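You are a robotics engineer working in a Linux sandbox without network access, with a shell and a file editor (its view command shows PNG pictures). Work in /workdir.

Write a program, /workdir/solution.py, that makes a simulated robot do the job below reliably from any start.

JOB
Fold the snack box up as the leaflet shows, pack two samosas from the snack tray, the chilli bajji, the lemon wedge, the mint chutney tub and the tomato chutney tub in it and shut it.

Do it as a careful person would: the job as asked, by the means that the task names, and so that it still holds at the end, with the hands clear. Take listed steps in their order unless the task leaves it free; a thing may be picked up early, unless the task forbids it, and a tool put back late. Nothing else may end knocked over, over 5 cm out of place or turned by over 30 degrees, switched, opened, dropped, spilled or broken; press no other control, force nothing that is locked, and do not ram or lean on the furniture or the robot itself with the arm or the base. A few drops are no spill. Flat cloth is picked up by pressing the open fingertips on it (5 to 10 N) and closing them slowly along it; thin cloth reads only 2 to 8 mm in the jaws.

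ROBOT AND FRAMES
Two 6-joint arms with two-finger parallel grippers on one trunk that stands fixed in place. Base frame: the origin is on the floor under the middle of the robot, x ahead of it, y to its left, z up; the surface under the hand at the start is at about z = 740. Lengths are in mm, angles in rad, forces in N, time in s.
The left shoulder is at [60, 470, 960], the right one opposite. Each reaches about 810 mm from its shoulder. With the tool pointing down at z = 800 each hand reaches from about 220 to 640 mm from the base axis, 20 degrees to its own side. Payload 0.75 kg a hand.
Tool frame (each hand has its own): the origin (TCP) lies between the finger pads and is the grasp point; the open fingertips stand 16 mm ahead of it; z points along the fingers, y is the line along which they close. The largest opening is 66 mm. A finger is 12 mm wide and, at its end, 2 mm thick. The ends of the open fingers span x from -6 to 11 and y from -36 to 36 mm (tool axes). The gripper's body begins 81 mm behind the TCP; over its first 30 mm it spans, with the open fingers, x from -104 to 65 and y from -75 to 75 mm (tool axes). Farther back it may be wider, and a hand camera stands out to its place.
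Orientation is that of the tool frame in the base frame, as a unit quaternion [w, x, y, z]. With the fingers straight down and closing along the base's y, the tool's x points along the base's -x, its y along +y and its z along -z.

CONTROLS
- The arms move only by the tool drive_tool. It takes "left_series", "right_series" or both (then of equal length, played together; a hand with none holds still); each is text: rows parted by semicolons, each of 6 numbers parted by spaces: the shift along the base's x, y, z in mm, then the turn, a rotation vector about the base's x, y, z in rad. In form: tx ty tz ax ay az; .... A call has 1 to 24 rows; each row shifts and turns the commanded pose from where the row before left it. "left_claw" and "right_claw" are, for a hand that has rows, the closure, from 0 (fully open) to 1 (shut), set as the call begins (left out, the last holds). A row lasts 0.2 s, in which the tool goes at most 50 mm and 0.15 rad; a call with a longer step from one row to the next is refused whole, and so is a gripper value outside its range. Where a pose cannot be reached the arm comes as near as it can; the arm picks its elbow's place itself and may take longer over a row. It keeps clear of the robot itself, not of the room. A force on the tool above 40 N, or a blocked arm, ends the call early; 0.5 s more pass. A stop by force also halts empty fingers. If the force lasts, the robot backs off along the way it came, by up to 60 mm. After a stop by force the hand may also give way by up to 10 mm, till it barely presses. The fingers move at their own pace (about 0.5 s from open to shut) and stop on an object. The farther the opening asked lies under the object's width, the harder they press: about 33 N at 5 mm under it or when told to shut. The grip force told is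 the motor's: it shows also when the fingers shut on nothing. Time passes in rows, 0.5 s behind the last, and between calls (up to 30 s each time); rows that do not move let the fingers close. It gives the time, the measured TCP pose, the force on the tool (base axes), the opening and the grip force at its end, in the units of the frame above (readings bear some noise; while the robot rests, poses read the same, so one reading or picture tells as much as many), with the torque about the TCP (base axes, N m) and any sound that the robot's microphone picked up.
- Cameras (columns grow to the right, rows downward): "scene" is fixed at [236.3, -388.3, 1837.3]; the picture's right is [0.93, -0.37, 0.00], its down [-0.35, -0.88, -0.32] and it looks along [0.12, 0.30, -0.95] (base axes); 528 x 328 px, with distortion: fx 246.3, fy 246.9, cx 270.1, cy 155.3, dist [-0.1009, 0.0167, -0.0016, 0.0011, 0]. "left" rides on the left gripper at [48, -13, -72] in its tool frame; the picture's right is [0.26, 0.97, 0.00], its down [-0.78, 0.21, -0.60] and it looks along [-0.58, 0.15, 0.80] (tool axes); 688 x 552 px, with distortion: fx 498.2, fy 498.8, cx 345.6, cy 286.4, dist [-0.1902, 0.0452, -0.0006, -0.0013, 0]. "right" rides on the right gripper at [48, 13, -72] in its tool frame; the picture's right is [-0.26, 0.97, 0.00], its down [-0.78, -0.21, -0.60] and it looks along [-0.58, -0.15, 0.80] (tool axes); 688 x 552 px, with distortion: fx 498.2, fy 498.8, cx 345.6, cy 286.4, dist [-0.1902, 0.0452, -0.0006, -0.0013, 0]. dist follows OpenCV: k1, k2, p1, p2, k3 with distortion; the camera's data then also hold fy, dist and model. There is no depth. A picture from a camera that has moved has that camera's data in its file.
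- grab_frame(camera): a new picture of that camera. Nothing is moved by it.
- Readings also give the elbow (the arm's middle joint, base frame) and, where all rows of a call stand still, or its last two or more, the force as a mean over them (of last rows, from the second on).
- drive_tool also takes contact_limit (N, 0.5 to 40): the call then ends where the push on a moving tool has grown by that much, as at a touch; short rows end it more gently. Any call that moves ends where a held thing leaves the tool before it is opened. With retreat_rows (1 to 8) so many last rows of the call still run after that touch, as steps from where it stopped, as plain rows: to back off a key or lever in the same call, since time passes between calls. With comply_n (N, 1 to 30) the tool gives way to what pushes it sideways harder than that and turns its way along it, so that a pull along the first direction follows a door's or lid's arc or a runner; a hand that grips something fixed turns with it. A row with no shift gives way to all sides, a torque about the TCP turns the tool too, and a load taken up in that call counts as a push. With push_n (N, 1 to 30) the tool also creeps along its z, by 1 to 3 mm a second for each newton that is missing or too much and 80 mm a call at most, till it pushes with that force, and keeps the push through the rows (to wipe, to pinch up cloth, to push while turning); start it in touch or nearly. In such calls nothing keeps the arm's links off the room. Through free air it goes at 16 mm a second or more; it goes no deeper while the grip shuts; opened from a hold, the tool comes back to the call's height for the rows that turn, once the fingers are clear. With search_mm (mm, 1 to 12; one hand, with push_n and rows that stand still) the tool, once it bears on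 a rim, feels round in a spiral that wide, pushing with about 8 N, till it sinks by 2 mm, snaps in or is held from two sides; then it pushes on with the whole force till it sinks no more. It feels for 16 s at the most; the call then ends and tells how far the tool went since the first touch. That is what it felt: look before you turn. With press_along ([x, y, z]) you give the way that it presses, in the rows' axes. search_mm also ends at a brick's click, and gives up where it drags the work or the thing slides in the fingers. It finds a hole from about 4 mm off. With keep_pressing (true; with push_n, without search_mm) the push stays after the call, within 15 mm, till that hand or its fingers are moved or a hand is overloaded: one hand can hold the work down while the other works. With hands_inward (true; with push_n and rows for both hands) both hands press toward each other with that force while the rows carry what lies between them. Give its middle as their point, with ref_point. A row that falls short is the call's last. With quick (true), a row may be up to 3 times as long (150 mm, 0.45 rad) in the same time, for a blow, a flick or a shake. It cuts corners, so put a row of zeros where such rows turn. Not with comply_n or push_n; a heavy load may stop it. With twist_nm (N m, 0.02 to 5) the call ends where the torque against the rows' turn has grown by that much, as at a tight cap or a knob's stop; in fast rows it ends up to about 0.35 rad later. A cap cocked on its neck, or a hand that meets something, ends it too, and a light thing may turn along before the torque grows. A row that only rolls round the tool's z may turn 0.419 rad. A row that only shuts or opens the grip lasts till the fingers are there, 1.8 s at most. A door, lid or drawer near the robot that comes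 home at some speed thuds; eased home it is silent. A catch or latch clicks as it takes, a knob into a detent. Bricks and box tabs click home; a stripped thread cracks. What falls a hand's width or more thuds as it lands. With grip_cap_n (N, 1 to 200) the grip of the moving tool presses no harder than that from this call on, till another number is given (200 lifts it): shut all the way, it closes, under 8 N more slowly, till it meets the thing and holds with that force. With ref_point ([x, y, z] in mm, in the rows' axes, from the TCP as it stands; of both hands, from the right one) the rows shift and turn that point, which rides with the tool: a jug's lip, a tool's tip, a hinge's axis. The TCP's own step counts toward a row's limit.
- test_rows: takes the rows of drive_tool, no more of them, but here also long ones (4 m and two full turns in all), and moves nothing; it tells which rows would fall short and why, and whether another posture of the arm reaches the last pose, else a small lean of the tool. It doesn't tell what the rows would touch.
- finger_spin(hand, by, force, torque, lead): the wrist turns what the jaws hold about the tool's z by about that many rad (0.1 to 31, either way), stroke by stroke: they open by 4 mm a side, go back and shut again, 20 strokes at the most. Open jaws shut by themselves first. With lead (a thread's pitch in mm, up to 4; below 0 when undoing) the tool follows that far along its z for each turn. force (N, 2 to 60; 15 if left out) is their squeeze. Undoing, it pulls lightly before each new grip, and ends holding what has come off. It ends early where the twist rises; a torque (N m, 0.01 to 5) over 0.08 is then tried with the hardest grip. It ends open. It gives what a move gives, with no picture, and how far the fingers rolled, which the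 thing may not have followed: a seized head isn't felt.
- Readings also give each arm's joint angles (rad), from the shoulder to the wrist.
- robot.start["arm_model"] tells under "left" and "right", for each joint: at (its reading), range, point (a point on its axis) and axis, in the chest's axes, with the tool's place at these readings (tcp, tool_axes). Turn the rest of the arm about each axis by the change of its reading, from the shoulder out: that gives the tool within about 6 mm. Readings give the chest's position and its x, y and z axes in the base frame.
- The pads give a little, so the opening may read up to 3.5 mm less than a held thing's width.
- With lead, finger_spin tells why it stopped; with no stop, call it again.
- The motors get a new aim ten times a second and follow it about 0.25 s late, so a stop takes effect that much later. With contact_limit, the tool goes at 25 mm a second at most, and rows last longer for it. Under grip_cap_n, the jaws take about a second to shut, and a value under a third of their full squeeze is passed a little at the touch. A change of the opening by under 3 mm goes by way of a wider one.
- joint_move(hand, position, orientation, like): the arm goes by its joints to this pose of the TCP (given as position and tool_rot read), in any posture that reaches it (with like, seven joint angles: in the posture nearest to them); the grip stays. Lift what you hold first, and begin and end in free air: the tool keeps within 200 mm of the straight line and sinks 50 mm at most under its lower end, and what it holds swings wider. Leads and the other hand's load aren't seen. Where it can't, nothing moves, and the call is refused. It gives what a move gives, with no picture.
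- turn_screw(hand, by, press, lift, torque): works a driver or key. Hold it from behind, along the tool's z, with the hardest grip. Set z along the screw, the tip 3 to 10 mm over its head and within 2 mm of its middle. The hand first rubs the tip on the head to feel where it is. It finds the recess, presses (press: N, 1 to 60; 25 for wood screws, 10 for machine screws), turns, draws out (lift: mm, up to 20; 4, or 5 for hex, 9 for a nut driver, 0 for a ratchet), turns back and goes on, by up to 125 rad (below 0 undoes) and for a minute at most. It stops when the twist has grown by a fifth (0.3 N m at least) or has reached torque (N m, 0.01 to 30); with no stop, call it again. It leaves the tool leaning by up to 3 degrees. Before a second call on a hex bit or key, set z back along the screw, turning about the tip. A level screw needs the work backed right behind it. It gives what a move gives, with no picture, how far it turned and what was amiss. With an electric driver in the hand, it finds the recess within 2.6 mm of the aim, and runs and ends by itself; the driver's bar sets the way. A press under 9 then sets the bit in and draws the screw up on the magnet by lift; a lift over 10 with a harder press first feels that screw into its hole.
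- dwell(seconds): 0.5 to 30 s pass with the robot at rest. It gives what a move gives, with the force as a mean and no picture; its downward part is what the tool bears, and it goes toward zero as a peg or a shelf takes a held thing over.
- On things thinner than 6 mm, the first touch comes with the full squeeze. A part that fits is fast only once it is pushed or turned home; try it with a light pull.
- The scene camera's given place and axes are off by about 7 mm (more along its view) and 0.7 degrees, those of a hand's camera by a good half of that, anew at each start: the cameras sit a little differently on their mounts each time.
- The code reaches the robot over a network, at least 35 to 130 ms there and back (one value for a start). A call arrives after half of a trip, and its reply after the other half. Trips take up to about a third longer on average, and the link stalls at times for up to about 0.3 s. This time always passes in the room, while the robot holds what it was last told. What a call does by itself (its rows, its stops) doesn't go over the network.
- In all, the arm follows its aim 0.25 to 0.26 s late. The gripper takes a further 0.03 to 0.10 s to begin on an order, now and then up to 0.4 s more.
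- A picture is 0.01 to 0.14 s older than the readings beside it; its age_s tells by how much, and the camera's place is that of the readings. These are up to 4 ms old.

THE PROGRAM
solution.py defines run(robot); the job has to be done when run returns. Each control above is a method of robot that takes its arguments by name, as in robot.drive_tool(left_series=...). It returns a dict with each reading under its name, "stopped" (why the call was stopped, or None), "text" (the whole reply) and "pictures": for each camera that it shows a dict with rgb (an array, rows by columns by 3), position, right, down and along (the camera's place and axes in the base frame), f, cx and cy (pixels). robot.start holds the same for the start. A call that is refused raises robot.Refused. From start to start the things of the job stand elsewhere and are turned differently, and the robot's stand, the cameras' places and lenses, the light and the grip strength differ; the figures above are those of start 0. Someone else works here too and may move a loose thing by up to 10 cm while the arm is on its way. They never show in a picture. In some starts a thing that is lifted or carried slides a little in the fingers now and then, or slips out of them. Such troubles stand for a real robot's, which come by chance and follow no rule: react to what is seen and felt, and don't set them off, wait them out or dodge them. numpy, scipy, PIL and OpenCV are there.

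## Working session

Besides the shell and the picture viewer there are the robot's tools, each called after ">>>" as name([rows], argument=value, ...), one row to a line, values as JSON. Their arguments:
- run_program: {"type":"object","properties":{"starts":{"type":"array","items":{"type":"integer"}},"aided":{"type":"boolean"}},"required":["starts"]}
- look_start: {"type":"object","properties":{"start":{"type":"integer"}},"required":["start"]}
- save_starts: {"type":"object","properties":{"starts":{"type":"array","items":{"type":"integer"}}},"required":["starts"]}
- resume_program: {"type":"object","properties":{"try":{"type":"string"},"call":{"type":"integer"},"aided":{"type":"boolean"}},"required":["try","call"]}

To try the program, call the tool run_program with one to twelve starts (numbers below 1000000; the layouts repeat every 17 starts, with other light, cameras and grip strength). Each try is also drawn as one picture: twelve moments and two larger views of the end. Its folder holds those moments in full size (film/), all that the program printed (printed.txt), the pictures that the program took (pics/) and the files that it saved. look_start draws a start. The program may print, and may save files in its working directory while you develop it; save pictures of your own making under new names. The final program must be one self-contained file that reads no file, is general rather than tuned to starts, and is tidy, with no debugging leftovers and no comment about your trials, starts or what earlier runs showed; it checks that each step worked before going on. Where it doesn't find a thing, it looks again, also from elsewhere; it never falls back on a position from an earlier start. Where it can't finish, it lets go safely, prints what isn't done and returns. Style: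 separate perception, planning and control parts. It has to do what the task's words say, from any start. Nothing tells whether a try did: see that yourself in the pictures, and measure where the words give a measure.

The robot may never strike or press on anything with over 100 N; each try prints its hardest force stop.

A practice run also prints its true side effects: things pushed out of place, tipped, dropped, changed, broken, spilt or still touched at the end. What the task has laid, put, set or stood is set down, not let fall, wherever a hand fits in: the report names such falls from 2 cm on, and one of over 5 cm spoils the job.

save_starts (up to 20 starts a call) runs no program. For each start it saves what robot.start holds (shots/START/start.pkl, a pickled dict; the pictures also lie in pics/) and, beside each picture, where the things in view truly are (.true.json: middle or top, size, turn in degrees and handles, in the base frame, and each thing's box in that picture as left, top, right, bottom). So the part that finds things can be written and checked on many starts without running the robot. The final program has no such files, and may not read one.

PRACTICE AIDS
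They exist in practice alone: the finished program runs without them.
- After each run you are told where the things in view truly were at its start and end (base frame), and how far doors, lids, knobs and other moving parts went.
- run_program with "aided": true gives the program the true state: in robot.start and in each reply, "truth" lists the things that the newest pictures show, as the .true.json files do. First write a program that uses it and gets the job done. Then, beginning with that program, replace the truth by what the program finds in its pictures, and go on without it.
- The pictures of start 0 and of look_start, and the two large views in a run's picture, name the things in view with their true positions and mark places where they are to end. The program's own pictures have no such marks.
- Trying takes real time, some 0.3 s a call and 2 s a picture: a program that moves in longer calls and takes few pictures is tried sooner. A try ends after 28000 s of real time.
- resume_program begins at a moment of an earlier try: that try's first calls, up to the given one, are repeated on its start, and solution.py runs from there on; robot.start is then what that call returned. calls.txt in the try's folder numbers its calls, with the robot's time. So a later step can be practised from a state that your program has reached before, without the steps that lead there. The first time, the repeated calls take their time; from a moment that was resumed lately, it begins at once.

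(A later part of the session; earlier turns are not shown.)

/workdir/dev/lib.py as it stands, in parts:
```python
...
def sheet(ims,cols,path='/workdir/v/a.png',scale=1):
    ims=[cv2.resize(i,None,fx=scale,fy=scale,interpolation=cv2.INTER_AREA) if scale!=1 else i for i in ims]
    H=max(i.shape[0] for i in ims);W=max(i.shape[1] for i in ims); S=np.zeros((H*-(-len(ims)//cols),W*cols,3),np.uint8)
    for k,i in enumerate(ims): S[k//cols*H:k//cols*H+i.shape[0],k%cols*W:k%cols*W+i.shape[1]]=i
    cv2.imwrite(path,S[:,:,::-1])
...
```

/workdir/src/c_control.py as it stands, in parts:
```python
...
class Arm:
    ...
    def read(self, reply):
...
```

```bash
cd /workdir && for r in 20 37 3; do echo == $r; grep -e bring -e "look r" -e TROUBLE runs/069_start$r/dbg.txt | grep -v -e "^\[15\]" | awk '/bring/{printf "\n%s", substr($0,1,40)} /look r/{printf "  -> %s %s %s %s", $4,$6,$7,$8} /TROUBLE/{printf " T"}'; echo; done; python - <<'E'
exec(open('dev/lib.py').read())
ps=sorted(glob.glob('runs/069_start37/pics/*_scene.png')); print(ps)
sheet([cv2.imread(p)[60:260,130:430,::-1] for p in ps[1:]]+[cv2.imread(sorted(glob.glob('runs/069_start37/film/*'))[-1])[:,:,::-1][::2,::2]],3,scale=1.7)
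E
```

```text
== 20

[59] bring [ 350.2 -193.7] -61.370581326  -> 148/151 366 -196 -61
[75] bring [ 392.6 -135.3] -10.488876963  -> 5/118 393 -135 -10 T  -> 156/157 392 -160 -44
[99] bring [ 370.5 -178.3] -43.958796263  -> 146/148 382 -174 -46
[115] bring [ 394.  -121.3] -0.854544747  -> 2/91 394 -121 -1 T  -> 158/160 409 -155 -41
[138] bring [ 373.8 -174.6] -40.53504002  -> 147/148 407 -170 -41
[154] bring [ 373.3 -175.3] -41.14882152  -> 145/147 402 -175 -42
[170] bring [ 372.6 -176. ] -41.83484538  -> 147/149 399 -178 -42
[186] bring [ 372.1 -176.5] -42.28602654  -> 147/149 397 -179 -42
[202] bring [ 371.9 -176.7] -42.49243864  -> 146/148 398 -181 -42
[234] bring [422. -70.] 90.0 T  -> 158/160 399 -181 -42
[241] bring [ 372.3 -176.4] -42.16571462  -> 147/148 399 -182 -42
[257] bring [ 372.6 -176. ] -41.77819570  -> 144/146 400 -184 -41
[273] bring [ 373.3 -190.2] -41.09278015  -> 149/151 399 -190 -41
[289] bring [ 373.4 -190.1] -41.03374838  -> 148/150 398 -193 -41
[305] bring [ 393.9 -131.2] 2.6118048999  -> 3/67 394 -131 3 T
== 37

[63] bring [ 350.7 -193.5] -61.036958144  -> 158/161 365 -195 -60
[79] bring [ 392.7 -134.5] -9.9549747701  -> 2/108 393 -135 -10 T  -> 172/176 420 -154 -38
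[102] bring [ 376.1 -156.9] -38.14487105  -> 156/159 424 -160 -37
[118] bring [ 377.  -170.7] -37.10141253  -> 159/161 424 -168 -37
[134] bring [ 377.3 -170.2] -36.71917214  -> 156/160 424 -172 -36
[150] bring [ 377.9 -169.5] -36.11764951  -> 160/164 425 -174 -35
[166] bring [ 378.6 -168.5] -35.26799412  -> 160/164 425 -174 -35
[182] bring [430. -20.] 84.0 T  -> 171/175 425 -175 -35
[189] bring [ 379.  -167.9] -34.77411600  -> 160/164 425 -175 -34
[205] bring [ 379.5 -167.2] -34.17530659  -> 159/164 425 -174 -33
[238] bring [ 380.2 -181.1] -33.28593227  -> 167/169 420 -176 -33
[254] bring [ 380.7 -180.3] -32.63287136  -> 162/164 416 -177 -32
[270] bring [ 381.4 -179.3] -31.85213710  -> 162/165 414 -175 -30
[286] bring [422. -20.] 90.0 T  -> 164/166 415 -176 -30
[293] bring [ 382.4 -177.6] -30.48677250  -> 162/166 412 -178 -30
[309] bring [ 382.5 -177.4] -30.28575866  -> 160/164 410 -178 -30
[325] bring [ 382.7 -177.1] -30.06426414  -> 159/162 408 -179 -30
[341] bring [ 382.7 -177.1] -30.04925981  -> 158/161 405 -181 -30
[357] bring [ 392.7 -120.5] 9.9237881592  -> 79/83 417 -149 -17 T
== 3

[59] bring [ 340.8 -193.4] -60.955998973  -> 148/155 355 -194 -60
[75] bring [ 382.7 -134.8] -10.157283420  -> 7/108 383 -135 -10 T  -> 150/152 398 -142 -42
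[99] bring [ 362.8 -160.7] -41.574572411  -> 146/148 386 -157 -44
[115] bring [ 360.3 -163.5] -44.14336244  -> 147/149 383 -161 -45
[131] bring [ 384.  -104.7] 0.1899914728  -> 2/63 384 -105 0 T  -> 153/156 428 -127 -34
[154] bring [ 369.7 -151.9] -33.98133049  -> 147/149 426 -149 -35
[170] bring [ 368.8 -153.1] -34.96623421  -> 149/151 426 -155 -35
[186] bring [ 368.8 -153.2] -35.03519070  -> 146/148 427 -158 -34
[202] bring [ 369.6 -152. ] -34.03971029  -> 147/150 429 -155 -33
[218] bring [ 370.7 -150.3] -32.65524036  -> 148/150 429 -155 -32 T  -> 153/156 431 -155 -32
[241] bring [ 371.3 -149.3] -31.86485381  -> 149/152 430 -155 -31
[257] bring [ 371.8 -148.6] -31.24522648  -> 149/152 431 -150 -29
[273] bring [ 373.2 -146.2] -29.39127048  -> 150/152 430 -147 -28
[289] bring [ 374.5 -143.8] -27.50267917  -> 151/153 429 -147 -27
[305] bring [ 375.1 -142.7] -26.66034445  -> 150/152 428 -147 -26
[338] bring [422. -60.] 90.0 T
['runs/069_start37/pics/000_scene.png', 'runs/069_start37/pics/002_scene.png', 'runs/069_start37/pics/120_scene.png', 'runs/069_start37/pics/220_scene.png', 'runs/069_start37/pics/332_scene.png']
```

View /workdir/v/a.png

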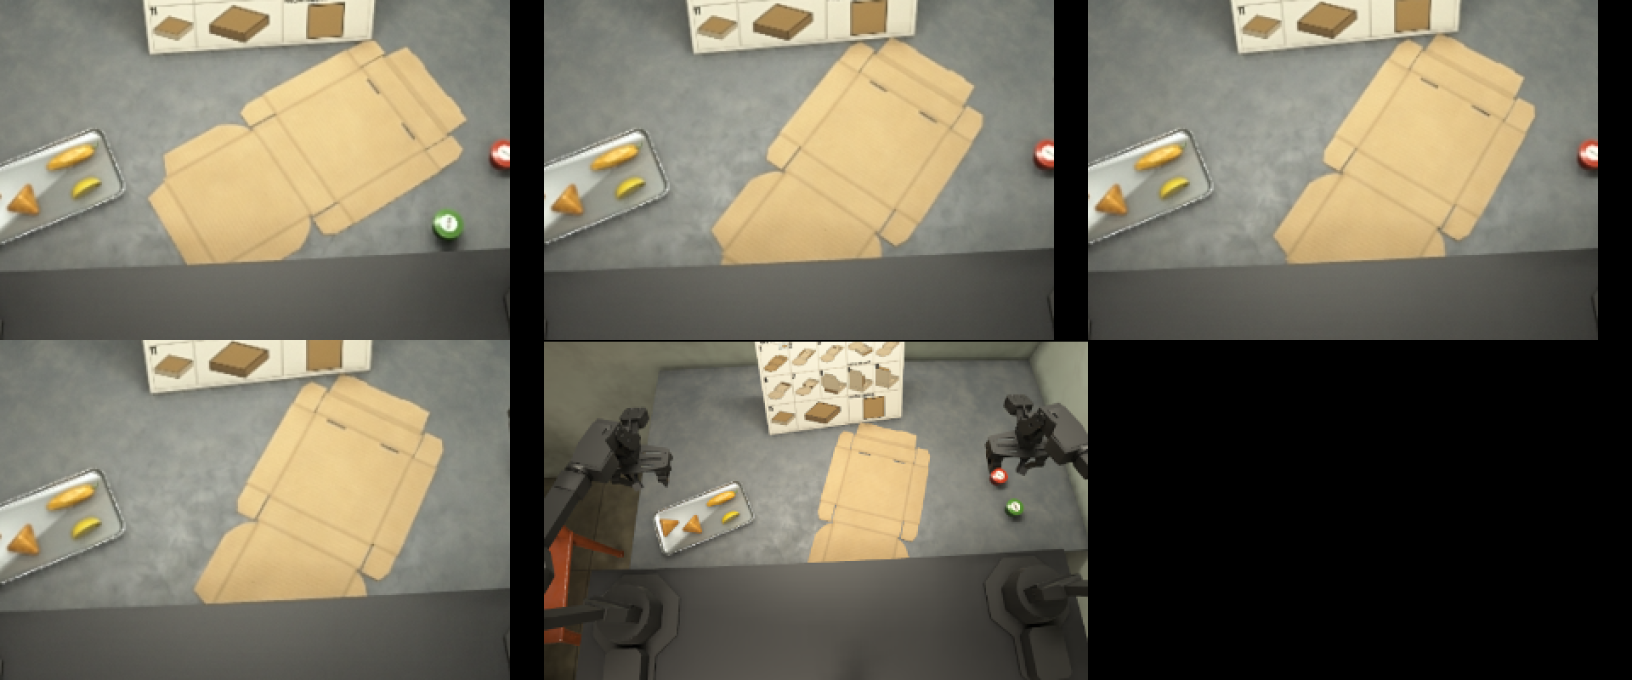

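```bash
cd /workdir; ls; wc -l src/*; ls runs | tail -20
```

```text
dev
pics
runs
shots
solution.py
src
src_v1
start0
v
   406 src/a_geometry.py
   619 src/b_perception.py
   230 src/c_control.py
   315 src/d_planning.py
   367 src/e_folding.py
   136 src/f_packing.py
   859 src/g_job.py
  2932 total
067_start36
067_start38
067_start39
067_start41
067_start44
067_start45
067_start50
068_start30
069_start17
069_start19
069_start20
069_start3
069_start37
069_start42
069_start43
069_start46
069_start47
069_start48
069_start49
069_start62
```

```bash
cd /workdir; cat src/g_job.py
```

```text
# ======================================================================================
# The job
# ======================================================================================

# Hand poses for calibration, from the blank's floor: ahead, aside, height; heading, lean, roll.
CALIBRATION = [(-90, 170, 960, 20, 0, 0), (-40, 130, 850, 50, 20, 40), (-20, 130, 835, 60, 35, -50),
               (-110, 200, 850, -10, 10, -30)]
# Places on the table that are looked over, one after another, for a thing that is missing.
LOOKOUTS = [vec(x, side * y, TABLE_Z) for x, y in
            [(460, 430), (640, 380), (320, 440), (520, 580), (700, 520), (540, 200), (300, 220), (420, 30)]
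            for side in (1, -1)]
TRIES = 4
GRIP_ON_FOOD = 8.0              # N
EASY_REACH = 660.0              # from a shoulder; what lies farther is first brought nearer
LOCKED = ("front", "top", "inner", "side+", "side-", "front ear+", "front ear-")      # by the tabs
DOUBLED = 12.3                  # the jaws read less than this on the finished front wall


def trace(*words):
    pass


def in_degrees(**angles):
    return {name: rad(angle) for name, angle in angles.items()}


def front_states(*rows):
    return [in_degrees(front=front, top=top, inner=inner) for front, top, inner in rows]


class Worker:
    """Getting about, looking and holding: what all steps of the job are made of."""

    def __init__(self, robot):
        self.robot = robot
        self.world = World(robot.start["pictures"]["scene"])
        self.rig = Rig(robot, self.world)
        self.arms = self.rig.arms
        self.left, self.right = self.arms["left"], self.arms["right"]
        self.plan = PackPlanner(self.rig)
        self.states = [{}]              # how the creases being worked on may stand after a mishap
        self.leads = []                 # where to look first for a thing that is missing
        self.searches = 0

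    # ---- getting about ---------------------------------------------------------------

    def travel(self, arm, T, opening=None):
        stations = self.plan.route(arm, T, arm.opening if opening is None else opening)
        self.rig.play(arm.through(stations, claw=opening))
        arm.learn()

    def park(self, *arms):
        for arm in arms:
            T = frame(leaning(0.0), (320, -400 * SIDE[arm.hand], 1000))
            if np.linalg.norm(arm.target()[:3, 3] - T[:3, 3]) > 30:
                self.travel(arm, T)

    def let_go(self, arm, opening=None, distance=40):
        """Ease off, open the jaws if asked, and draw back along the fingers."""
        T = arm.target()
        arm.follow([T])
        if opening is not None:
            arm.grip(opening)
        arm.follow([drawn_back(T, distance)], 90)
        self.world.jostle()

    # ---- looking at the box ----------------------------------------------------------

    def overlook(self):
        return View("scene", self.robot.grab_frame(camera="scene")["pictures"]["scene"])

    def view_of(self, arm, point, height):
        """A picture of a point of the box, from the hand's own side."""
        point = apply(self.world.box(), point)
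        self.travel(arm, self.plan.view(arm.hand, point, SIDE[arm.hand] * np.pi / 2, height), OPEN)
        return arm.look()

    def inspect(self, arm, point, states=({},), height=240):
        if not self.world.see_box(self.view_of(arm, point, height), states=states):
            raise Trouble("the box does not look as expected")

    def inspect_both_ends(self, states=({},)):
        views = []
        for arm, x in ((self.left, 40), (self.right, -110)):
            views.append(self.view_of(arm, vec(x * self.plan.near(), 0, 10), 290))
            self.park(arm)
        if not self.world.see_box(*views, states=states):
            raise Trouble("the box does not look as expected")

    def find_box_again(self):
        """Find the box anew, wherever it has gone, and see how its creases stand."""
        world, scene = self.world, self.overlook()
        _, place = find_box(world, scene, yaw_of(world.box()) + rad(np.arange(-45, 46, 3)))
        shift, turn = step_between(world.box(), place)
        if np.linalg.norm(shift) > 16 or abs(turn[2]) > rad(5):
            world.put_box(place, [8, 8, 0.04])
        world.loosen("box", [4, 4, 0.02])
        self.inspect_both_ends(self.states)
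        self.states = [{}]

    # ---- looking for things ----------------------------------------------------------

    def hand_for(self, point):
        return self.left if point[1] > self.world.box()[1, 3] - 60 else self.right

    def note_things(self, view, whole=0.75):
        """Bring the list of things up to date from a picture; gives those that it shows."""
        plan, to_camera = self.plan, inverse(self.world.camera(view))
        glimpsed = [thing for thing in find_things(self.world, view) if plan.on_free_table(thing.place())]
        found = [thing for thing in glimpsed if thing.whole >= whole]
        old = [thing for thing in plan.things if all(thing.distance(new) > 28 for new in found)]
        old.sort(key=lambda thing: bool(view.lens.shows(apply(to_camera, thing.cloud())).all())
                 and not plan.in_box(thing))
        plan.things = [thing for name, number in NUMBER.items()
                       for thing in [t for t in found + old if t.name == name][:number]]
        self.leads += [thing.place() for thing in glimpsed if self.is_missing(thing.name)
                       and all(thing.distance(known) > 28 for known in plan.things)]
        trace("things", view, glimpsed)
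        return found

    def is_missing(self, name):
        return sum(thing.name == name for thing in self.plan.things) < NUMBER[name]

    def look_over(self, point, height=320):
        arm = self.hand_for(point)
        self.park(self.arms[OTHER[arm.hand]])
        self.travel(arm, self.plan.view(arm.hand, point, bearing_of(arm.hand, point), height), OPEN)
        view = arm.look()
        self.note_things(view)
        return view

    def look_for_missing(self):
        """Follow up the leads and look the table over, each time from a little elsewhere."""
        aside = rot_z(2.4 * self.searches) @ (55 * EX) * (self.searches > 0)
        lookouts = [point + aside for point in LOOKOUTS]
        for _ in range(len(LOOKOUTS) + 8):
            if not any(map(self.is_missing, NUMBER)) or not lookouts:
                break
            with suppress(Trouble):
                self.look_over(self.leads.pop() if self.leads else lookouts.pop(0))
        self.leads = []
        if any(map(self.is_missing, NUMBER)):
            self.searches += 1
            raise Trouble("the %s cannot be seen" % next(filter(self.is_missing, NUMBER)))

    # ---- holding and moving the box --------------------------------------------------

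    def press_on(self, arm, T, force):
        self.travel(arm, shifted(T, 25 * EZ), 0)
        arm.follow([T, T], 60, push=[np.zeros(3), force])
        trace("hold", arm)

    def hold(self, arm, spots, avoid, force=-20 * EZ, height=CARD):
        """Press shut fingers on one of some spots of the card, off the other hand's way."""
        self.press_on(arm, self.plan.press(arm.hand, spots, avoid, height=height), force)

    def expect_card(self, arm, what):
        trace("pinch", arm)
        if not 0.8 < arm.opening < 4.5:
            raise Trouble("the %s is not between the jaws" % what)

    def take_card(self, arm, T, what="side wall", distance=45):
        self.travel(arm, drawn_back(T, distance), 27)
        arm.follow([T], 70)
        arm.grip(0)
        self.expect_card(arm, what)

    def box_moved(self, place):
        self.world.put_box(place, [6, 6, 0.04])
        self.inspect_both_ends()

    def drag_blank(self, place):
        """Slide the flat blank to a place under two fingertips."""
        ways = {}
        for arm in self.arms.values():
            ways[arm] = self.plan.drag_way(arm.hand, place)
            self.press_on(arm, ways[arm][0], -6 * EZ)
        self.rig.play(*(arm.along(way, 45, -6 * EZ + 2.5 * unit(step_between(way[0], way[-1])[0]))
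                        for arm, way in ways.items()))
        for arm in ways:
            trace("dragged", arm)
            self.let_go(arm)
        self.park(self.right)
        self.box_moved(place)

    def slide_box(self, place):
        """Take the box to a place by its near wall."""
        move = place @ inverse(self.world.box())
        first, T = self.plan.wall_pinch("right", (-60, -40, -20, 0), 22, move=move)
        self.take_card(self.right, first)
        self.right.follow([shifted(T, 4 * EZ), shifted(move @ T, 4 * EZ), move @ T], 45)
        self.let_go(self.right, 26, 45)
        self.park(self.right)
        self.box_moved(place)

    def make_room(self, choose, bring):
        """Get the box to a place that suits the next step, after taking the tubs out of its way."""
        for _ in range(5):
            place, needed = choose()
            staying = np.allclose(place, self.world.box())
            for name in (MINT, TOMATO):
                tub = next(thing for thing in self.plan.things if thing.name == name)
                if closest(needed[:, :2], tub.cloud()[:, :2]) < (3 if staying else 8):
                    self.move_thing(tub, list(self.plan.places_aside(tub, needed)))
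                    self.park(self.left, self.right)
            if staying:
                return
            trace("bring", place[:2, 3], np.degrees(yaw_of(place)))
            bring(place)

    # ---- moving things ---------------------------------------------------------------

    def home_in(self, arm, thing, places):
        """Look at a thing from close above until the grasp is sure; gives it and where it leads."""
        grasp, foot = self.plan.choose_grasp(arm.hand, thing, places)
        for _ in range(4):
            self.travel(arm, grasp.eyeing(), OPEN)
            alike = [t for t in self.note_things(arm.look(), 0.55) if t.name == thing.name
                     and t.distance(thing) < 130 and not self.plan.in_box(t)]
            if not alike:
                self.plan.things = [t for t in self.plan.things if t is not thing]
                self.leads.append(thing.place())
                raise Trouble("the %s is not where it was" % thing.name)
            thing = min(alike, key=thing.distance)
            grasp, foot = self.plan.choose_grasp(arm.hand, thing, places, grasp.pose)
            shift, turn = step_between(arm.target(), grasp.eyeing())
            if np.linalg.norm(shift) < 20 and np.linalg.norm(turn) < 0.3:
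                break
        return grasp, foot

    def set_down(self, arm, T, opening):
        arm.follow([shifted(T, 12 * EZ)], 80, slips=0)
        arm.follow([T], 25, -1.5 * EZ, slips=0)
        trace("down", arm)
        arm.grip(opening, grip_cap_n=200)
        self.let_go(arm, distance=60)

    def move_thing(self, thing, places):
        """Pick a thing up and set it down at one of some places."""
        arm = self.hand_for(thing.place())
        self.park(self.arms[OTHER[arm.hand]])
        grasp, foot = self.home_in(arm, thing, places)
        thing, move = grasp.thing, grasp.move_to(foot)
        path = self.plan.carry_path(arm.hand, grasp, foot)
        above = drawn_back(grasp.pose, 42)
        self.travel(arm, above, grasp.opening)
        arm.settle(above)
        arm.follow([drawn_back(grasp.pose, 8)], 50)
        arm.follow([grasp.pose], 25, -2.0 * EZ * (thing.kind.low == 0))
        arm.grip(0, grip_cap_n=GRIP_ON_FOOD)
        held, sunk = arm.opening, (arm.pose() - grasp.pose)[2, 3] * EZ
        trace("gripped", arm)
        if abs(held - thing.kind.width) > 11:
            arm.grip(grasp.opening, grip_cap_n=200)
            raise Trouble("the %s is not between the jaws" % thing.name)
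        self.plan.things.remove(thing)
        try:
            arm.follow([grasp.pose, shifted(grasp.pose, 15 * EZ)], 40, slips=0)
            arm.follow(path, 130, slips=0)
            trace("carried", arm)
            if arm.opening < 0.6 * held:
                raise Trouble("the %s slipped out" % thing.name)
            self.set_down(arm, shifted(move @ grasp.pose, sunk), min(OPEN, held + 12))
        except Trouble:
            self.leads += [thing.place(), arm.tip() * [1, 1, 0] + TABLE_Z * EZ]
            if arm.opening > 0.6 * held and arm.squeeze > 2:
                arm.follow([shifted(arm.target(), 30 * EZ), path[0]], 60)
                self.set_down(arm, grasp.pose, grasp.opening)
            arm.grip(grasp.opening, grip_cap_n=200)
            raise
        self.plan.things.append(Thing(thing.name, move @ thing.pose))
        if self.plan.within_walls(foot):
            self.look_in(arm)
        else:
            self.look_over(foot[:3, 3], 240)

    def look_in(self, arm):
        middle = self.world.box()[:3, 3]
        self.travel(arm, self.plan.view(arm.hand, middle, bearing_of(arm.hand, middle), 260), OPEN)
        view = arm.look()
        self.world.see_box(view)
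        self.note_things(view)

    # ---- ways of folding -------------------------------------------------------------

    def push_over(self, arm, bite, start, kept):
        """Push a side wall far over, let the crease set, and come away."""
        self.states = [{bite.name: angle} for angle in rad([15, 40, 62, 85])]
        poses, forces = self.plan.push_stroke(bite, start, SIDE_PUSH, kept)
        arm.follow(poses[:1], 60, forces[0], OPEN)
        arm.follow(poses, 30, forces)
        trace("pushed", arm)
        self.rig.wait(12)
        poses, forces = self.plan.push_stroke(bite, SIDE_PUSH, rad(55), rad(70))
        arm.follow(poses, 40, np.array(forces) * np.linspace(1, 0, len(forces))[:, None])
        arm.follow([shifted(arm.target(), 60 * EZ)], 80)
        self.world.assume(bite.name, rad(85), rad(6))

    def twist(self, arm, bite, deepest, seconds):
        """Pinch a small flap and turn it well past where it is to stay."""
        name, kept = bite.name, kept_angle(deepest)
        poses = self.plan.twist_stroke(bite, self.world.angle(name), deepest)
        self.states = [{name: angle} for angle in (0, kept / 2, kept)]
        self.take_card(arm, poses[0], name.strip("+-"), 35)
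        arm.follow(poses, 120)
        self.expect_card(arm, name.strip("+-"))
        self.rig.wait(seconds)
        arm.follow(self.plan.twist_stroke(bite, deepest, kept), 120)
        self.let_go(arm, 24, 35)
        self.world.assume(name, kept, rad(5))
        self.states = [{}]

    def squeeze(self, arm, name):
        """Press a wing nearly flat on the lid, so that it stays turned in a little more than upright."""
        plan = self.plan
        flip = plan.either_way_round(arm.hand, partial(plan.squeeze_stroke, name), "squeeze a wing")
        before, beside, astride, wedged, over, level = plan.squeeze_stroke(name, flip)
        self.travel(arm, before, 56)
        arm.follow([beside, astride], 50)
        arm.follow([wedged], 50, claw=36)
        arm.follow([over], 40, 2.5 * unit(step_between(wedged, over)[0]))
< truncated lines 324-544 >
...:
            return
        self.make_room(plan.front_wall_place, self.slide_box)
        bite = plan.choose_edge("left", "inner", ROLL)
        way = plan.edge_stroke(bite, ROLL)[0]
        self.inspect(arm, vec(130, 0, 0))
        self.park(arm)
        self.states = front_states((0, 0, 0), (20, 1, 1), (50, 10, 3), (50, 56, 14))
        pinches = plan.wall_pinch("right", (-40, -55, -68), 20, hands_cloud(way[::2], OPEN))
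        self.get_under(arm, bite, ROLL, helper, pinches, 24, plan.box_way(3, 0, -22))
        self.lift_by_edge(arm, bite, ROLL, UNROLL, 5)
        arm.follow([shifted(arm.target(), 40 * EZ)], 80)
        self.let_go(helper, 26, 45)
        self.park(helper)
        self.inspect(arm, vec(110, 0, 20), self.states)
        self.park(arm)
        if self.rolled() < rad(90):
            raise Trouble("the front wall has not gone over")

    def hold_for_front(self, rows):
        """Hold the floor down; gives the way round in which the left hand works on the front."""
        plan = self.plan
        flip = plan.either_way_round("left", lambda f: [plan.astride(f, *row[:4]) for row in rows],
                                     "reach the front wall")
        way = [plan.astride(flip, *row[:4]) for row in rows] + [plan.on_front_wall(f, 50) for f in (1, -1)]
        self.hold(self.right, [(-60, 0), (-75, 0)], hands_cloud(way, 52), -22 * EZ)
        self.inspect(self.left, vec(90, 0, 20), height=200)
        return flip

    def pinch_and_ease(self, arm):
        """Pinch the double wall, which brings the tabs over their slots, and ease off to let them drop."""
        height = arm.target()[2, 3]

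        def here():
            return shifted(arm.pose(), (height - arm.pose()[2, 3]) * EZ)

        for _ in range(4):
            for opening in (20, 15, 11, 7, 3, 0):
                arm.follow([here()], push=-5 * EZ * (opening < 15))
                arm.grip(opening, grip_cap_n=200)
                trace("doubled", arm)
                if arm.opening < DOUBLED and opening < 11:
                    break
            if arm.opening < 6:
                raise Trouble("the inner wall is not between the jaws")
            pose, width = here(), arm.opening
            for opening, cap in ((0, 20), (0, 13), (0, 8), (0, 4), (width - 1, 200), (width + 2.2, 200)):
                if self.latched() or width > DOUBLED + 2:
                    break
                arm.follow([pose], 30, -12 * EZ, opening, grip_cap_n=cap)
                self.rig.wait(1.5)
                trace("eased", arm)
            arm.follow([pose], 30, -3 * EZ, width + 6, grip_cap_n=200)
            if self.latched():
                break
        arm.follow([arm.target()], claw=max(30, arm.opening))
        arm.follow([shifted(arm.target(), 75 * EZ)], 80)
        upright = dict.fromkeys(LOCKED, rad(90))
        self.inspect(arm, vec(90, 0, 20), [upright] + ([] if self.latched() else self.states), 200)
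        self.require("front", 80)
        self.let_go(self.right)
        self.park(self.right, arm)

    def latched(self):
        return self.rig.clicks >= 2

    def inner_wall(self):
        plan, arm = self.plan, self.left
        self.states = front_states((50, 56, 14), (53, 55, 35), (53, 55, 60), (90, 79, 100))
        if self.stands("front", 80):
            return
        self.rig.clicks = 0
        rows = CATCH if self.rolled() > rad(136) else TURN_DOWN
        flip = self.hold_for_front(rows)
        first = plan.astride(flip, *rows[0][:4])
        self.travel(arm, shifted(first, 32 * EZ), rows[0][2])
        arm.settle(shifted(first, 16 * EZ))
        for stroke in (rows, rows[-3:], rows[-3:]):     # ears that prop the wall up spring back when eased
            for x, z, opening, tilt, along, down in stroke:
                arm.follow([plan.astride(flip, x, z, opening, tilt)], 40, plan.box_way(along, 0, down), opening)
                trace("turn", arm, "snap")
                if arm.lag()[2] < -24:
                    raise Trouble("the jaws have not got astride the front wall")
            if arm.lag()[2] > -10:
                break
            arm.follow([shifted(arm.pose(), 8 * EZ)], 30, claw=arm.opening + 6)
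        self.pinch_and_ease(arm)

    def tabs(self):
        plan, arm = self.plan, self.left
        across = plan.either_way_round("left", lambda f: [plan.on_front_wall(f, 50)], "press on the front wall")
        for _ in range(3):
            self.inner_wall()
            self.travel(arm, plan.on_front_wall(across, 68), 0)
            arm.settle(plan.on_front_wall(across, 68))
            arm.follow([plan.on_front_wall(across, 51)] * 2, 30, [-3 * EZ, -27 * EZ])
            self.rig.wait(6)
            trace("latch", arm, "snap")
            self.let_go(arm)
            if self.latched():
                break
            flip = self.hold_for_front(TURN_DOWN)
            self.travel(arm, plan.astride(flip, 77, 70, 32), 32)
            arm.follow([plan.astride(flip, 77, 15, 32)], 60)
            self.pinch_and_ease(arm)
        self.park(arm)
        if not self.latched():
            raise Trouble("the tabs have not clicked home")
        self.world.locked = set(LOCKED)
        for name in LOCKED:
            self.world.assume(name, rad(90), rad(1))

    # ---- the back and the lid --------------------------------------------------------

    def lift_back_wall(self):
        plan, arm, helper = self.plan, self.right, self.left
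        bite = plan.choose_edge("right", "flap", RAISE)
        avoid = np.vstack([hands_cloud(plan.edge_stroke(bite, RAISE)[0], OPEN), plan.lid_cloud(93, 13)])
        self.get_under(arm, bite, RAISE, helper, plan.wall_pinch("left", (-25, -40, -10), 20, avoid), 35, -15 * EZ)
        self.lift_by_edge(arm, bite, RAISE, LOWER, 7)
        arm.follow([shifted(arm.target(), plan.box_way(-25, 0, 45))], 80)
        self.let_go(helper, 26, 45)

    def pull_back_wall(self):
        """For a lid whose own crease has given way instead of the back wall's."""
        plan, arm, helper = self.plan, self.right, self.left
        bite = plan.choose_pull("right")
        poses, forces = plan.pull_stroke(bite, self.world.angle("back"), PULL_ANGLE)
        avoid = np.vstack([hands_cloud(poses[::2], 28), plan.lid_cloud(95, np.degrees(self.world.angle("lid")) + 5)])
        self.hold(helper, [(-20, 0), (0, 0), (30, 0)], avoid, -26 * EZ)
        self.take_card(arm, poses[0], "flap")
        arm.follow(poses, 70, forces)
        trace("pulled", arm, "snap")
        self.expect_card(arm, "flap")
        self.rig.wait(7)
        arm.follow(plan.pull_stroke(bite, PULL_ANGLE, rad(35))[0], 90)
        self.let_go(arm, 27, 45)
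        self.let_go(helper, distance=60)

    def back_wall(self):
        arm = self.right
        if self.stands("back", 25):
            return
        self.inspect(arm, vec(-290, 0, 0))
        self.park(arm)
        self.states = [in_degrees(back=a, lid=b) for a, b in ((0, 1), (7, 15), (20, 1), (27, 15), (39, 4))]
        if self.closed_by(17):
            self.pull_back_wall()
        else:
            self.lift_back_wall()
        self.park(self.left)
        self.inspect(arm, vec(-200, 0, 70), self.states, 260)
        self.park(arm)
        self.require("back", 25)

    def inspect_lid(self, arm):
        """Look at the open lid, which comes to rest higher or lower after each touch."""
        kept = max(self.world.angle("lid") - rad(3), 0)
        states = [dict(state, back=rad(back), lid=rad(lid) + kept) for state in self.states
                  for back, lid in ((38, 3), (32, 1), (26, -1))]
        self.inspect(arm, vec(-225, 0, 95), states, 230)
        self.states = [{}]

    def wings_and_flap(self):
        plan, arm, helper = self.plan, self.right, self.left
        self.hold(helper, [(-20, 0), (0, 0)], plan.lid_cloud(60, 10), -26 * EZ)
        self.inspect_lid(arm)
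        for name in ("wing+", "wing-"):
            if not self.stands(name, 60):
                self.twist(arm, plan.choose_twist("right", name, WING_TWIST), WING_TWIST, 3)
                self.inspect_lid(arm)
            for enough in (93, 91, 90):
                if not self.stands(name, enough):
                    self.squeeze(arm, name)
                    self.inspect_lid(arm)
            self.require(name, 90)
        if not self.stands("flap", 35):
            self.twist(arm, plan.choose_twist("right", "flap", rad(98)), rad(98), 2)
        self.let_go(helper, distance=60)
        self.park(helper)
        self.inspect(arm, vec(-220, 0, 90), height=260)
        self.park(arm)
        self.require("flap", 35)

    def pack(self, index):
        name, *slot = SLOTS_IN_BOX[index]
        due = [row[0] for row in SLOTS_IN_BOX[:index + 1]].count(name)
        for _ in range(4):
            self.look_for_missing()
            loose = [t for t in self.plan.things if t.name == name and not self.plan.in_box(t)]
            if NUMBER[name] - len(loose) >= due:
                return
            thing = min(loose, key=lambda t: t.place()[0])
            hand = self.hand_for(thing.place()).hand
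            far_out = np.linalg.norm((thing.place() - shoulder(hand))[:2]) > EASY_REACH
            self.move_thing(thing, list(self.plan.places_nearer(hand, thing) if far_out else self.plan.slots(*slot)))
        raise Trouble("the %s does not lie in the box" % name)

    def swing_lid(self, flip):
        """Bring the lid over until its flap hangs before the front wall, and keep it there."""
        plan, arm, helper = self.plan, self.right, self.left
        poses, forces = plan.swing_stroke(flip, SWING)
        avoid = np.vstack([hands_cloud(poses, OPEN)] + [plan.lid_cloud(91, lid) for lid in (20, 30, 42)])
        pinch = plan.wall_pinch("left", (40, 43, 37, 46, 34), 30, avoid)[0]
        self.take_card(helper, pinch)
        helper.follow([pinch], push=-14 * EZ)
        self.travel(arm, plan.behind_lid(flip, *SWING[0][:4], 25), OPEN)
        arm.follow(poses, 70, forces)
        trace("swung", arm, "snap")
        self.let_go(helper, 22, 60)
        poses, forces = plan.swing_stroke(flip, SWING_ON)
        arm.follow(poses, 70, forces)
        arm.follow([plan.nested(flip, 66)], 20, -4 * EZ, NEST)
        trace("nested", arm, "snap")
        self.world.assume("back", rad(90), rad(2))
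        self.world.assume("lid", rad(66), rad(3))
        self.world.loosen("box", [3, 3, 0.015])
        self.inspect(helper, vec(70, 0, 70), [{}, in_degrees(lid=42)], 220)
        self.require("lid", 55)

    def tuck_flap(self, flip, way, rows):
        """Bend the flap in behind the front wall while the lid comes down on it."""
        plan, arm, helper = self.plan, self.right, self.left
        self.travel(helper, plan.before_flap(way, rows[0][0], min(rows[0][1], 80), rows[0][2], 25), 0)
        for lid, flap, down, force, weight in rows:
            self.rig.play(helper.along([plan.before_flap(way, lid, flap, down)], 40,
                                       plan.box_way(-force, 0, -0.3 * force)),
                          arm.along([plan.nested(flip, lid)], push=plan.box_way(1.2 * force, 0, -weight)))
            trace("tuck", helper, "snap")
            trace("nest", arm)
        self.rig.play(helper.along([drawn_back(helper.target(), 40)], 40), arm.along([arm.target()], push=-4 * EZ))
        helper.follow([plan.on_lid(way, 100, 105), plan.on_lid(way, 70, 98)], 80)

    def press_lid(self, way):
        for height in (74, 63, 52):
            self.left.follow([self.plan.on_lid(way, 70, height)], 40, -4 * EZ)
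            trace("pressed", self.left)
            if self.left.lag()[2] < -7:
                raise Trouble("the lid does not go down")
        self.rig.wait(15)

    def shut(self):
        plan, world, arm, helper = self.plan, self.world, self.right, self.left
        self.park(arm, helper)
        self.inspect(helper, vec(-40, 0, 30), height=280)
        self.park(helper)
        flap = world.angle("flap")
        ajar = [dict(in_degrees(back=a, lid=b), flap=flap) for a, b in ((36, 3), (45, 20), (52, 35), (55, 50))]
        self.states = ajar + [in_degrees(back=87, lid=81, flap=87)]
        flip = plan.either_way_round("right", lambda f: plan.swing_stroke(f, SWING + SWING_ON)[0], "swing the lid")
        way = plan.either_way_round("left", lambda f: [plan.before_flap(f, *row[:3]) for row in TUCK],
                                    "tuck the flap in")
        if self.closed_by(171):
            self.travel(helper, plan.on_lid(way, 70, 110), 0)
        elif self.closed_by(160):
            self.travel(arm, drawn_back(plan.nested(flip, 78), 30), NEST)
            arm.follow([plan.nested(flip, 78)], 25)
            self.tuck_flap(flip, way, TUCK[-3:])
        else:
            self.swing_lid(flip)
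            self.tuck_flap(flip, way, TUCK)
        self.press_lid(way)
        self.states = self.states + [in_degrees(back=87, lid=93, flap=87)]
        self.let_go(arm)
        self.let_go(helper)
        for name in ("back", "lid", "flap", "wing+", "wing-"):
            world.assume(name, rad(90), rad(2))
        self.park(arm)
        self.inspect(helper, vec(40, 0, 45), self.states)
        self.park(helper)
        if not self.closed_by(171):
            raise Trouble("the lid is not down")

    def closed_by(self, degrees):
        """Whether the lid has come round so far from lying flat; 180 is shut."""
        return self.world.angle("back") + self.world.angle("lid") > rad(degrees)

    # ---- mishaps ---------------------------------------------------------------------

    def stand_clear(self):
        """Ease off, let go of the card and take both hands away."""
        for arm in self.arms.values():
            with suppress(Trouble, self.robot.Refused):
                if arm.target()[2, 3] < TABLE_Z + 230:
                    self.let_go(arm, min(OPEN, arm.opening + 20) if arm.opening > 0.6 else None, 55)
        for arm in self.arms.values():
            with suppress(Trouble, self.robot.Refused):
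                self.park(arm)

    def attempt(self, step):
        """Do a step, looking again after each mishap; gives what went wrong if it stays undone."""
        trouble = None
        for _ in range(TRIES):
            try:
                if trouble is not None and step != self.calibrate:
                    self.find_box_again()
                step()
                self.states = [{}]
                return None
            except (Trouble, self.robot.Refused) as error:
                trouble = error
                trace("TROUBLE", str(error))
                self.stand_clear()
        return trouble


def run(robot):
    job = Job(robot)
    steps = job.steps()
    for index, (_, step) in enumerate(steps):
        trouble = job.attempt(step)
        if trouble is not None:
            print("Not done: %s. Stopped because %s." % ("; ".join(w for w, _ in steps[index:]), trouble))
            return
    job.stand_clear()
    print("The box is folded, packed and shut.")
```

```bash
cd /workdir; sed -n 320,548p src/g_job.py
```

```text
        self.travel(arm, before, 56)
        arm.follow([beside, astride], 50)
        arm.follow([wedged], 50, claw=36)
        arm.follow([over], 40, 2.5 * unit(step_between(wedged, over)[0]))
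        trace("over", arm, "snap")
        arm.grip(13)
        arm.follow([level], 40, claw=18)
        trace("level", arm, "snap")
        arm.grip(8.5)
        self.rig.wait(8)
        trace("squeezed", arm, "snap")
        arm.follow([arm.target()], claw=OPEN)
        arm.follow([drawn_back(arm.target(), 50)], 90)
        self.world.jostle()
        self.states = [{name: rad(99)}, {name: rad(77)}]

    def get_under(self, arm, bite, rows, helper, pinches, lift, force):
        """Put a fingertip under the blank's end while the other hand lifts the box by its wall."""
        self.travel(arm, self.plan.before_edge(bite, rows, 20, 35), OPEN)
        self.world.see_box(arm.look())
        arm.follow([self.plan.before_edge(bite, rows, 16, 2)])
        arm.learn()
        self.take_card(helper, pinches[0])
        helper.follow([shifted(pinches[0], lift * EZ)], 50)
        arm.follow([self.plan.before_edge(bite, rows, 0, 1)], 40)
        trace("under", arm)
        helper.follow([shifted(pinches[0], 3 * EZ), pinches[1], pinches[1]], 50, [0 * force, 0.2 * force, force])
        trace("hold", helper)
        for _ in range(2):
            if helper.lag()[2] > 4:                     # the wall has slid in the jaws
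                helper.follow([helper.pose()], push=force)
                trace("hold again", helper)

    def lift_by_edge(self, arm, bite, rows, back_rows, seconds):
        poses, forces = self.plan.edge_stroke(bite, rows)
        arm.follow(poses[1:], 40, forces[1:])
        trace("lifted", arm)
        self.rig.wait(seconds)
        poses, forces = self.plan.edge_stroke(bite, back_rows)
        arm.follow(poses, 50, forces)


class Job(Worker):
    """The steps, in the leaflet's order.  Each does what is still to do of it, and checks it."""

    def steps(self):
        return [("find the blank", self.calibrate),
                ("find the things to pack", self.survey),
                ("fold the near side up", self.first_side),
                ("fold both sides up", self.sides),
                ("turn the front ears in", self.front_ears),
                ("fold the front wall up and over", self.front_wall),
                ("turn the inner wall down", self.inner_wall),
                ("press the inner wall's tabs home", self.tabs),
                ("turn the back ears in", self.back_ears),
                ("fold the back wall up", self.back_wall),
                ("fold the lid's wings and flap in", self.wings_and_flap),
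                *(("pack a " + slot[0], partial(self.pack, index)) for index, slot in enumerate(SLOTS_IN_BOX)),
                ("shut the lid", self.shut)]

    def stands(self, name, degrees):
        return self.world.angle(name) > rad(degrees)

    def require(self, name, degrees):
        if not self.stands(name, degrees):
            raise Trouble("the %s stands at only %.0f degrees" % (name, np.degrees(self.world.angle(name))))

    # ---- first look round ------------------------------------------------------------

    def fly(self, poses):
        """Take both hands, well above everything, to their poses."""
        self.rig.play(*(arm.through([self.world.readings_for(hand, poses[hand])], claw=OPEN)
                        for hand, arm in self.arms.items()))
        for arm in self.arms.values():
            arm.learn()

    def calibrate(self):
        """Find the blank, and from it and the fingers' outlines the errors of arms and cameras."""
        world, views = self.world, []
        world.forget()
        aside = {hand: frame(leaning(0.0), (300, -400 * SIDE[hand], 1060)) for hand in HANDS}
        self.fly(aside)
        scenes = [self.overlook(), View("scene", self.robot.start["pictures"]["scene"])]
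        _, place = find_box(world, scenes[0], rad(np.arange(0, 360, 3)))
        world.put_box(place, [8, 8, 0.04])
        world.see_box(scenes[0])
        self.plan.leaflet = find_leaflet(world, scenes)
        x, y = np.clip(place[:2, 3], (390, -60), (450, 60))
        for dx, dy, z, *angles in CALIBRATION:
            heading, lean, roll = rad(angles)
            self.fly({hand: frame(leaning(s * heading, lean, s * roll), (x + dx, y - s * dy, z))
                      for hand, s in SIDE.items()})
            views += [arm.look() for arm in self.arms.values()]
        self.fly(aside)
        for hand in HANDS:
            if world.see_fingers([view for view in views if view.camera == hand]) < 0.8:
                raise Trouble("the fingers cannot be made out")
        if sum(not world.see_box(view) for view in views) > 2:
            raise Trouble("the blank cannot be made out")

    def survey(self):
        plan = self.plan
        for arm in self.arms.values():
            self.note_things(arm.look())
        self.look_for_missing()
        food = [thing for thing in plan.things if thing.kind is not TUB]
        middle = np.mean([thing.place() for thing in food], 0)
        plan.tray = find_tray(self.world, [self.look_over(middle + shift, 340) for shift in (-40 * EY, 40 * EY)], food)
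        trace("tray", plan.tray[:2, 3], np.degrees(yaw_of(plan.tray)), plan.leaflet[:2, 3])
        self.park(self.left, self.right)

    # ---- the sides -------------------------------------------------------------------

    def first_side(self):
        """With nothing to grip on the flat blank, crease its far side by lifting the near edge,
        so that this edge stays off the table; then scoop it up and bend the near wall in the jaws."""
        if abs(self.plan.askew()) > rad(45):
            self.make_room(self.plan.turning_place, self.drag_blank)
        plan, world, s = self.plan, self.world, self.plan.near()
        near, far, bite = side_wall(s), side_wall(-s), plan.fork()
        if self.stands(near, 12):
            return
        self.make_room(plan.blank_place, self.drag_blank)
        holder, arm = (self.left, self.right)[::s]
        self.states = [{near: rad(a), far: rad(b)} for a, b in ((0, 0), (0, 15), (35, 15))]
        self.press_on(holder, plan.prise_hold(), -24 * EZ)
        self.travel(arm, shifted(plan.prising(0, 9), 25 * EZ), OPEN)
        self.world.see_box(arm.look())
        arm.follow([shifted(plan.prising(0, 7), 8 * EZ), plan.prising(0, 5)], 25, [np.zeros(3), -1.5 * EZ])
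        self.rig.play(arm.along([plan.prising(0, -1)], 20, plan.box_way(0, -9 * s, -2)),
                      holder.along([holder.target()], push=plan.box_way(0, 3 * s, -24)))
        poses, forces = plan.prise_stroke(0, PRISE_ANGLE)
        arm.follow(poses, 30, forces)
        trace("prised", arm)
        self.rig.wait(2)
        poses, forces = plan.prise_stroke(PRISE_ANGLE, rad(5))
        arm.follow(poses, 60, np.array(forces) * np.linspace(1, 0.6, len(forces))[:, None])
        self.rig.play(arm.along([plan.prising(rad(5), 12)], 30), holder.along([holder.target()], push=-24 * EZ))
        poses, forces = plan.scoop_stroke()
        arm.follow([shifted(poses[0], 12 * EZ)], 60)
        arm.learn()
        trace("edge", arm, "snap")
        arm.follow(poses[:2], 30, forces[:2])
        arm.follow(poses[2:], 60, forces[2:])
        for opening in (OPEN, 40, bite.opening - 1):
            poses, forces = plan.fork_stroke(max(opening, bite.opening))
            arm.follow(poses[:1], 50, forces[0], opening)
        trace("forked", arm, "snap")
        self.let_go(holder, distance=50)
        self.park(holder)
        arm.follow(poses[1:], 60, forces[1:])
        trace("bent", arm)
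        world.put_box(plan.after_fork(), [4, 4, 0.03])
        world.assume(far, rad(15), rad(2))
        self.inspect(holder, vec(30, 0, 0), [{near: rad(69)}, {near: 0}])
        self.require(near, 50)
        way = plan.push_stroke(bite, rad(70), SIDE_PUSH, 0)[0][::3]
        self.hold(holder, [(60, -30 * s), (75, -50 * s)], hands_cloud(way, OPEN))
        self.push_over(arm, bite, rad(70), rad(35))
        self.let_go(holder)
        self.park(holder)
        for ear in ("front ear", "back ear"):
            world.assume(ear + near[-1], rad(-3), rad(3))
        self.inspect(arm, vec(0, 40 * s, 10), self.states)
        self.park(arm)

    def sides(self):
        plan = self.plan
        for name in ("side+", "side-"):
            angle = self.world.angle(name)
            if self.stands(name, 75):
                continue
            hand, bite = plan.choose_push(name, SIDE_PUSH)
            arm, holder = self.arms[hand], self.arms[OTHER[hand]]
            away = -np.sign(bite.along * PANELS[name].axis[0])
            way = plan.push_stroke(bite, angle, SIDE_PUSH, angle)[0][::3]
            self.hold(holder, [(away * 30, 0), (away * 45, 0), (away * 65, 0)], hands_cloud(way, OPEN))
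            self.inspect(arm, PANELS[name].pivot * [1, 0.7, 1])
            angle = self.world.angle(name)
            outside = plan.push_stroke(bite, angle, SIDE_PUSH, angle, 7)[0][0]
            self.travel(arm, shifted(outside, 35 * EZ), OPEN)
            arm.follow([outside], 50)
            self.push_over(arm, bite, angle, angle)
            self.let_go(holder)
            self.park(holder)
            self.inspect(arm, PANELS[name].pivot * [1, 0.5, 1], self.states)
            self.park(arm)
            self.require(name, 75)

    # ---- ears ------------------------------------------------------------------------

    def ears(self, end, arm, holder, spots, height):
        names, deepest = [end + " ear+", end + " ear-"], TWIST
        point = PANELS[end].pivot * 1.1 + 20 * EZ
        for name in names:
            if not self.stands(name, 68):
                bite = self.plan.choose_twist(arm.hand, name, deepest)
                way = hands_cloud(self.plan.twist_stroke(bite, 0, deepest), 24)
                self.hold(holder, spots, way, -16 * EZ, height)
                self.inspect(arm, point)
                self.twist(arm, bite, deepest, 7)
                self.let_go(holder)
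                self.park(holder, arm)
        self.inspect(arm, point)
        self.park(arm)
        for name in names:
            self.require(name, 68)

    def front_ears(self):
        self.make_room(self.plan.front_ears_place, self.slide_box)
        self.ears("front", self.left, self.right, [(-40, 0), (-65, 0), (-60, 45), (-60, -45)], CARD)

    def back_ears(self):
        self.make_room(self.plan.back_place, self.slide_box)
        self.ears("back", self.right, self.left, [(91, 0), (91, 40), (91, -40)], WALL + CARD)

    # ---- the double front wall -------------------------------------------------------

    def rolled(self):
        """How far the inner wall has come round from lying flat."""
        return sum(self.world.angle(name) for name in lineage("inner"))

    def front_wall(self):
        plan, arm, helper = self.plan, self.left, self.right
        if self.rolled() > rad(90):
            return
        self.make_room(plan.front_wall_place, self.slide_box)
        bite = plan.choose_edge("left", "inner", ROLL)
        way = plan.edge_stroke(bite, ROLL)[0]
```

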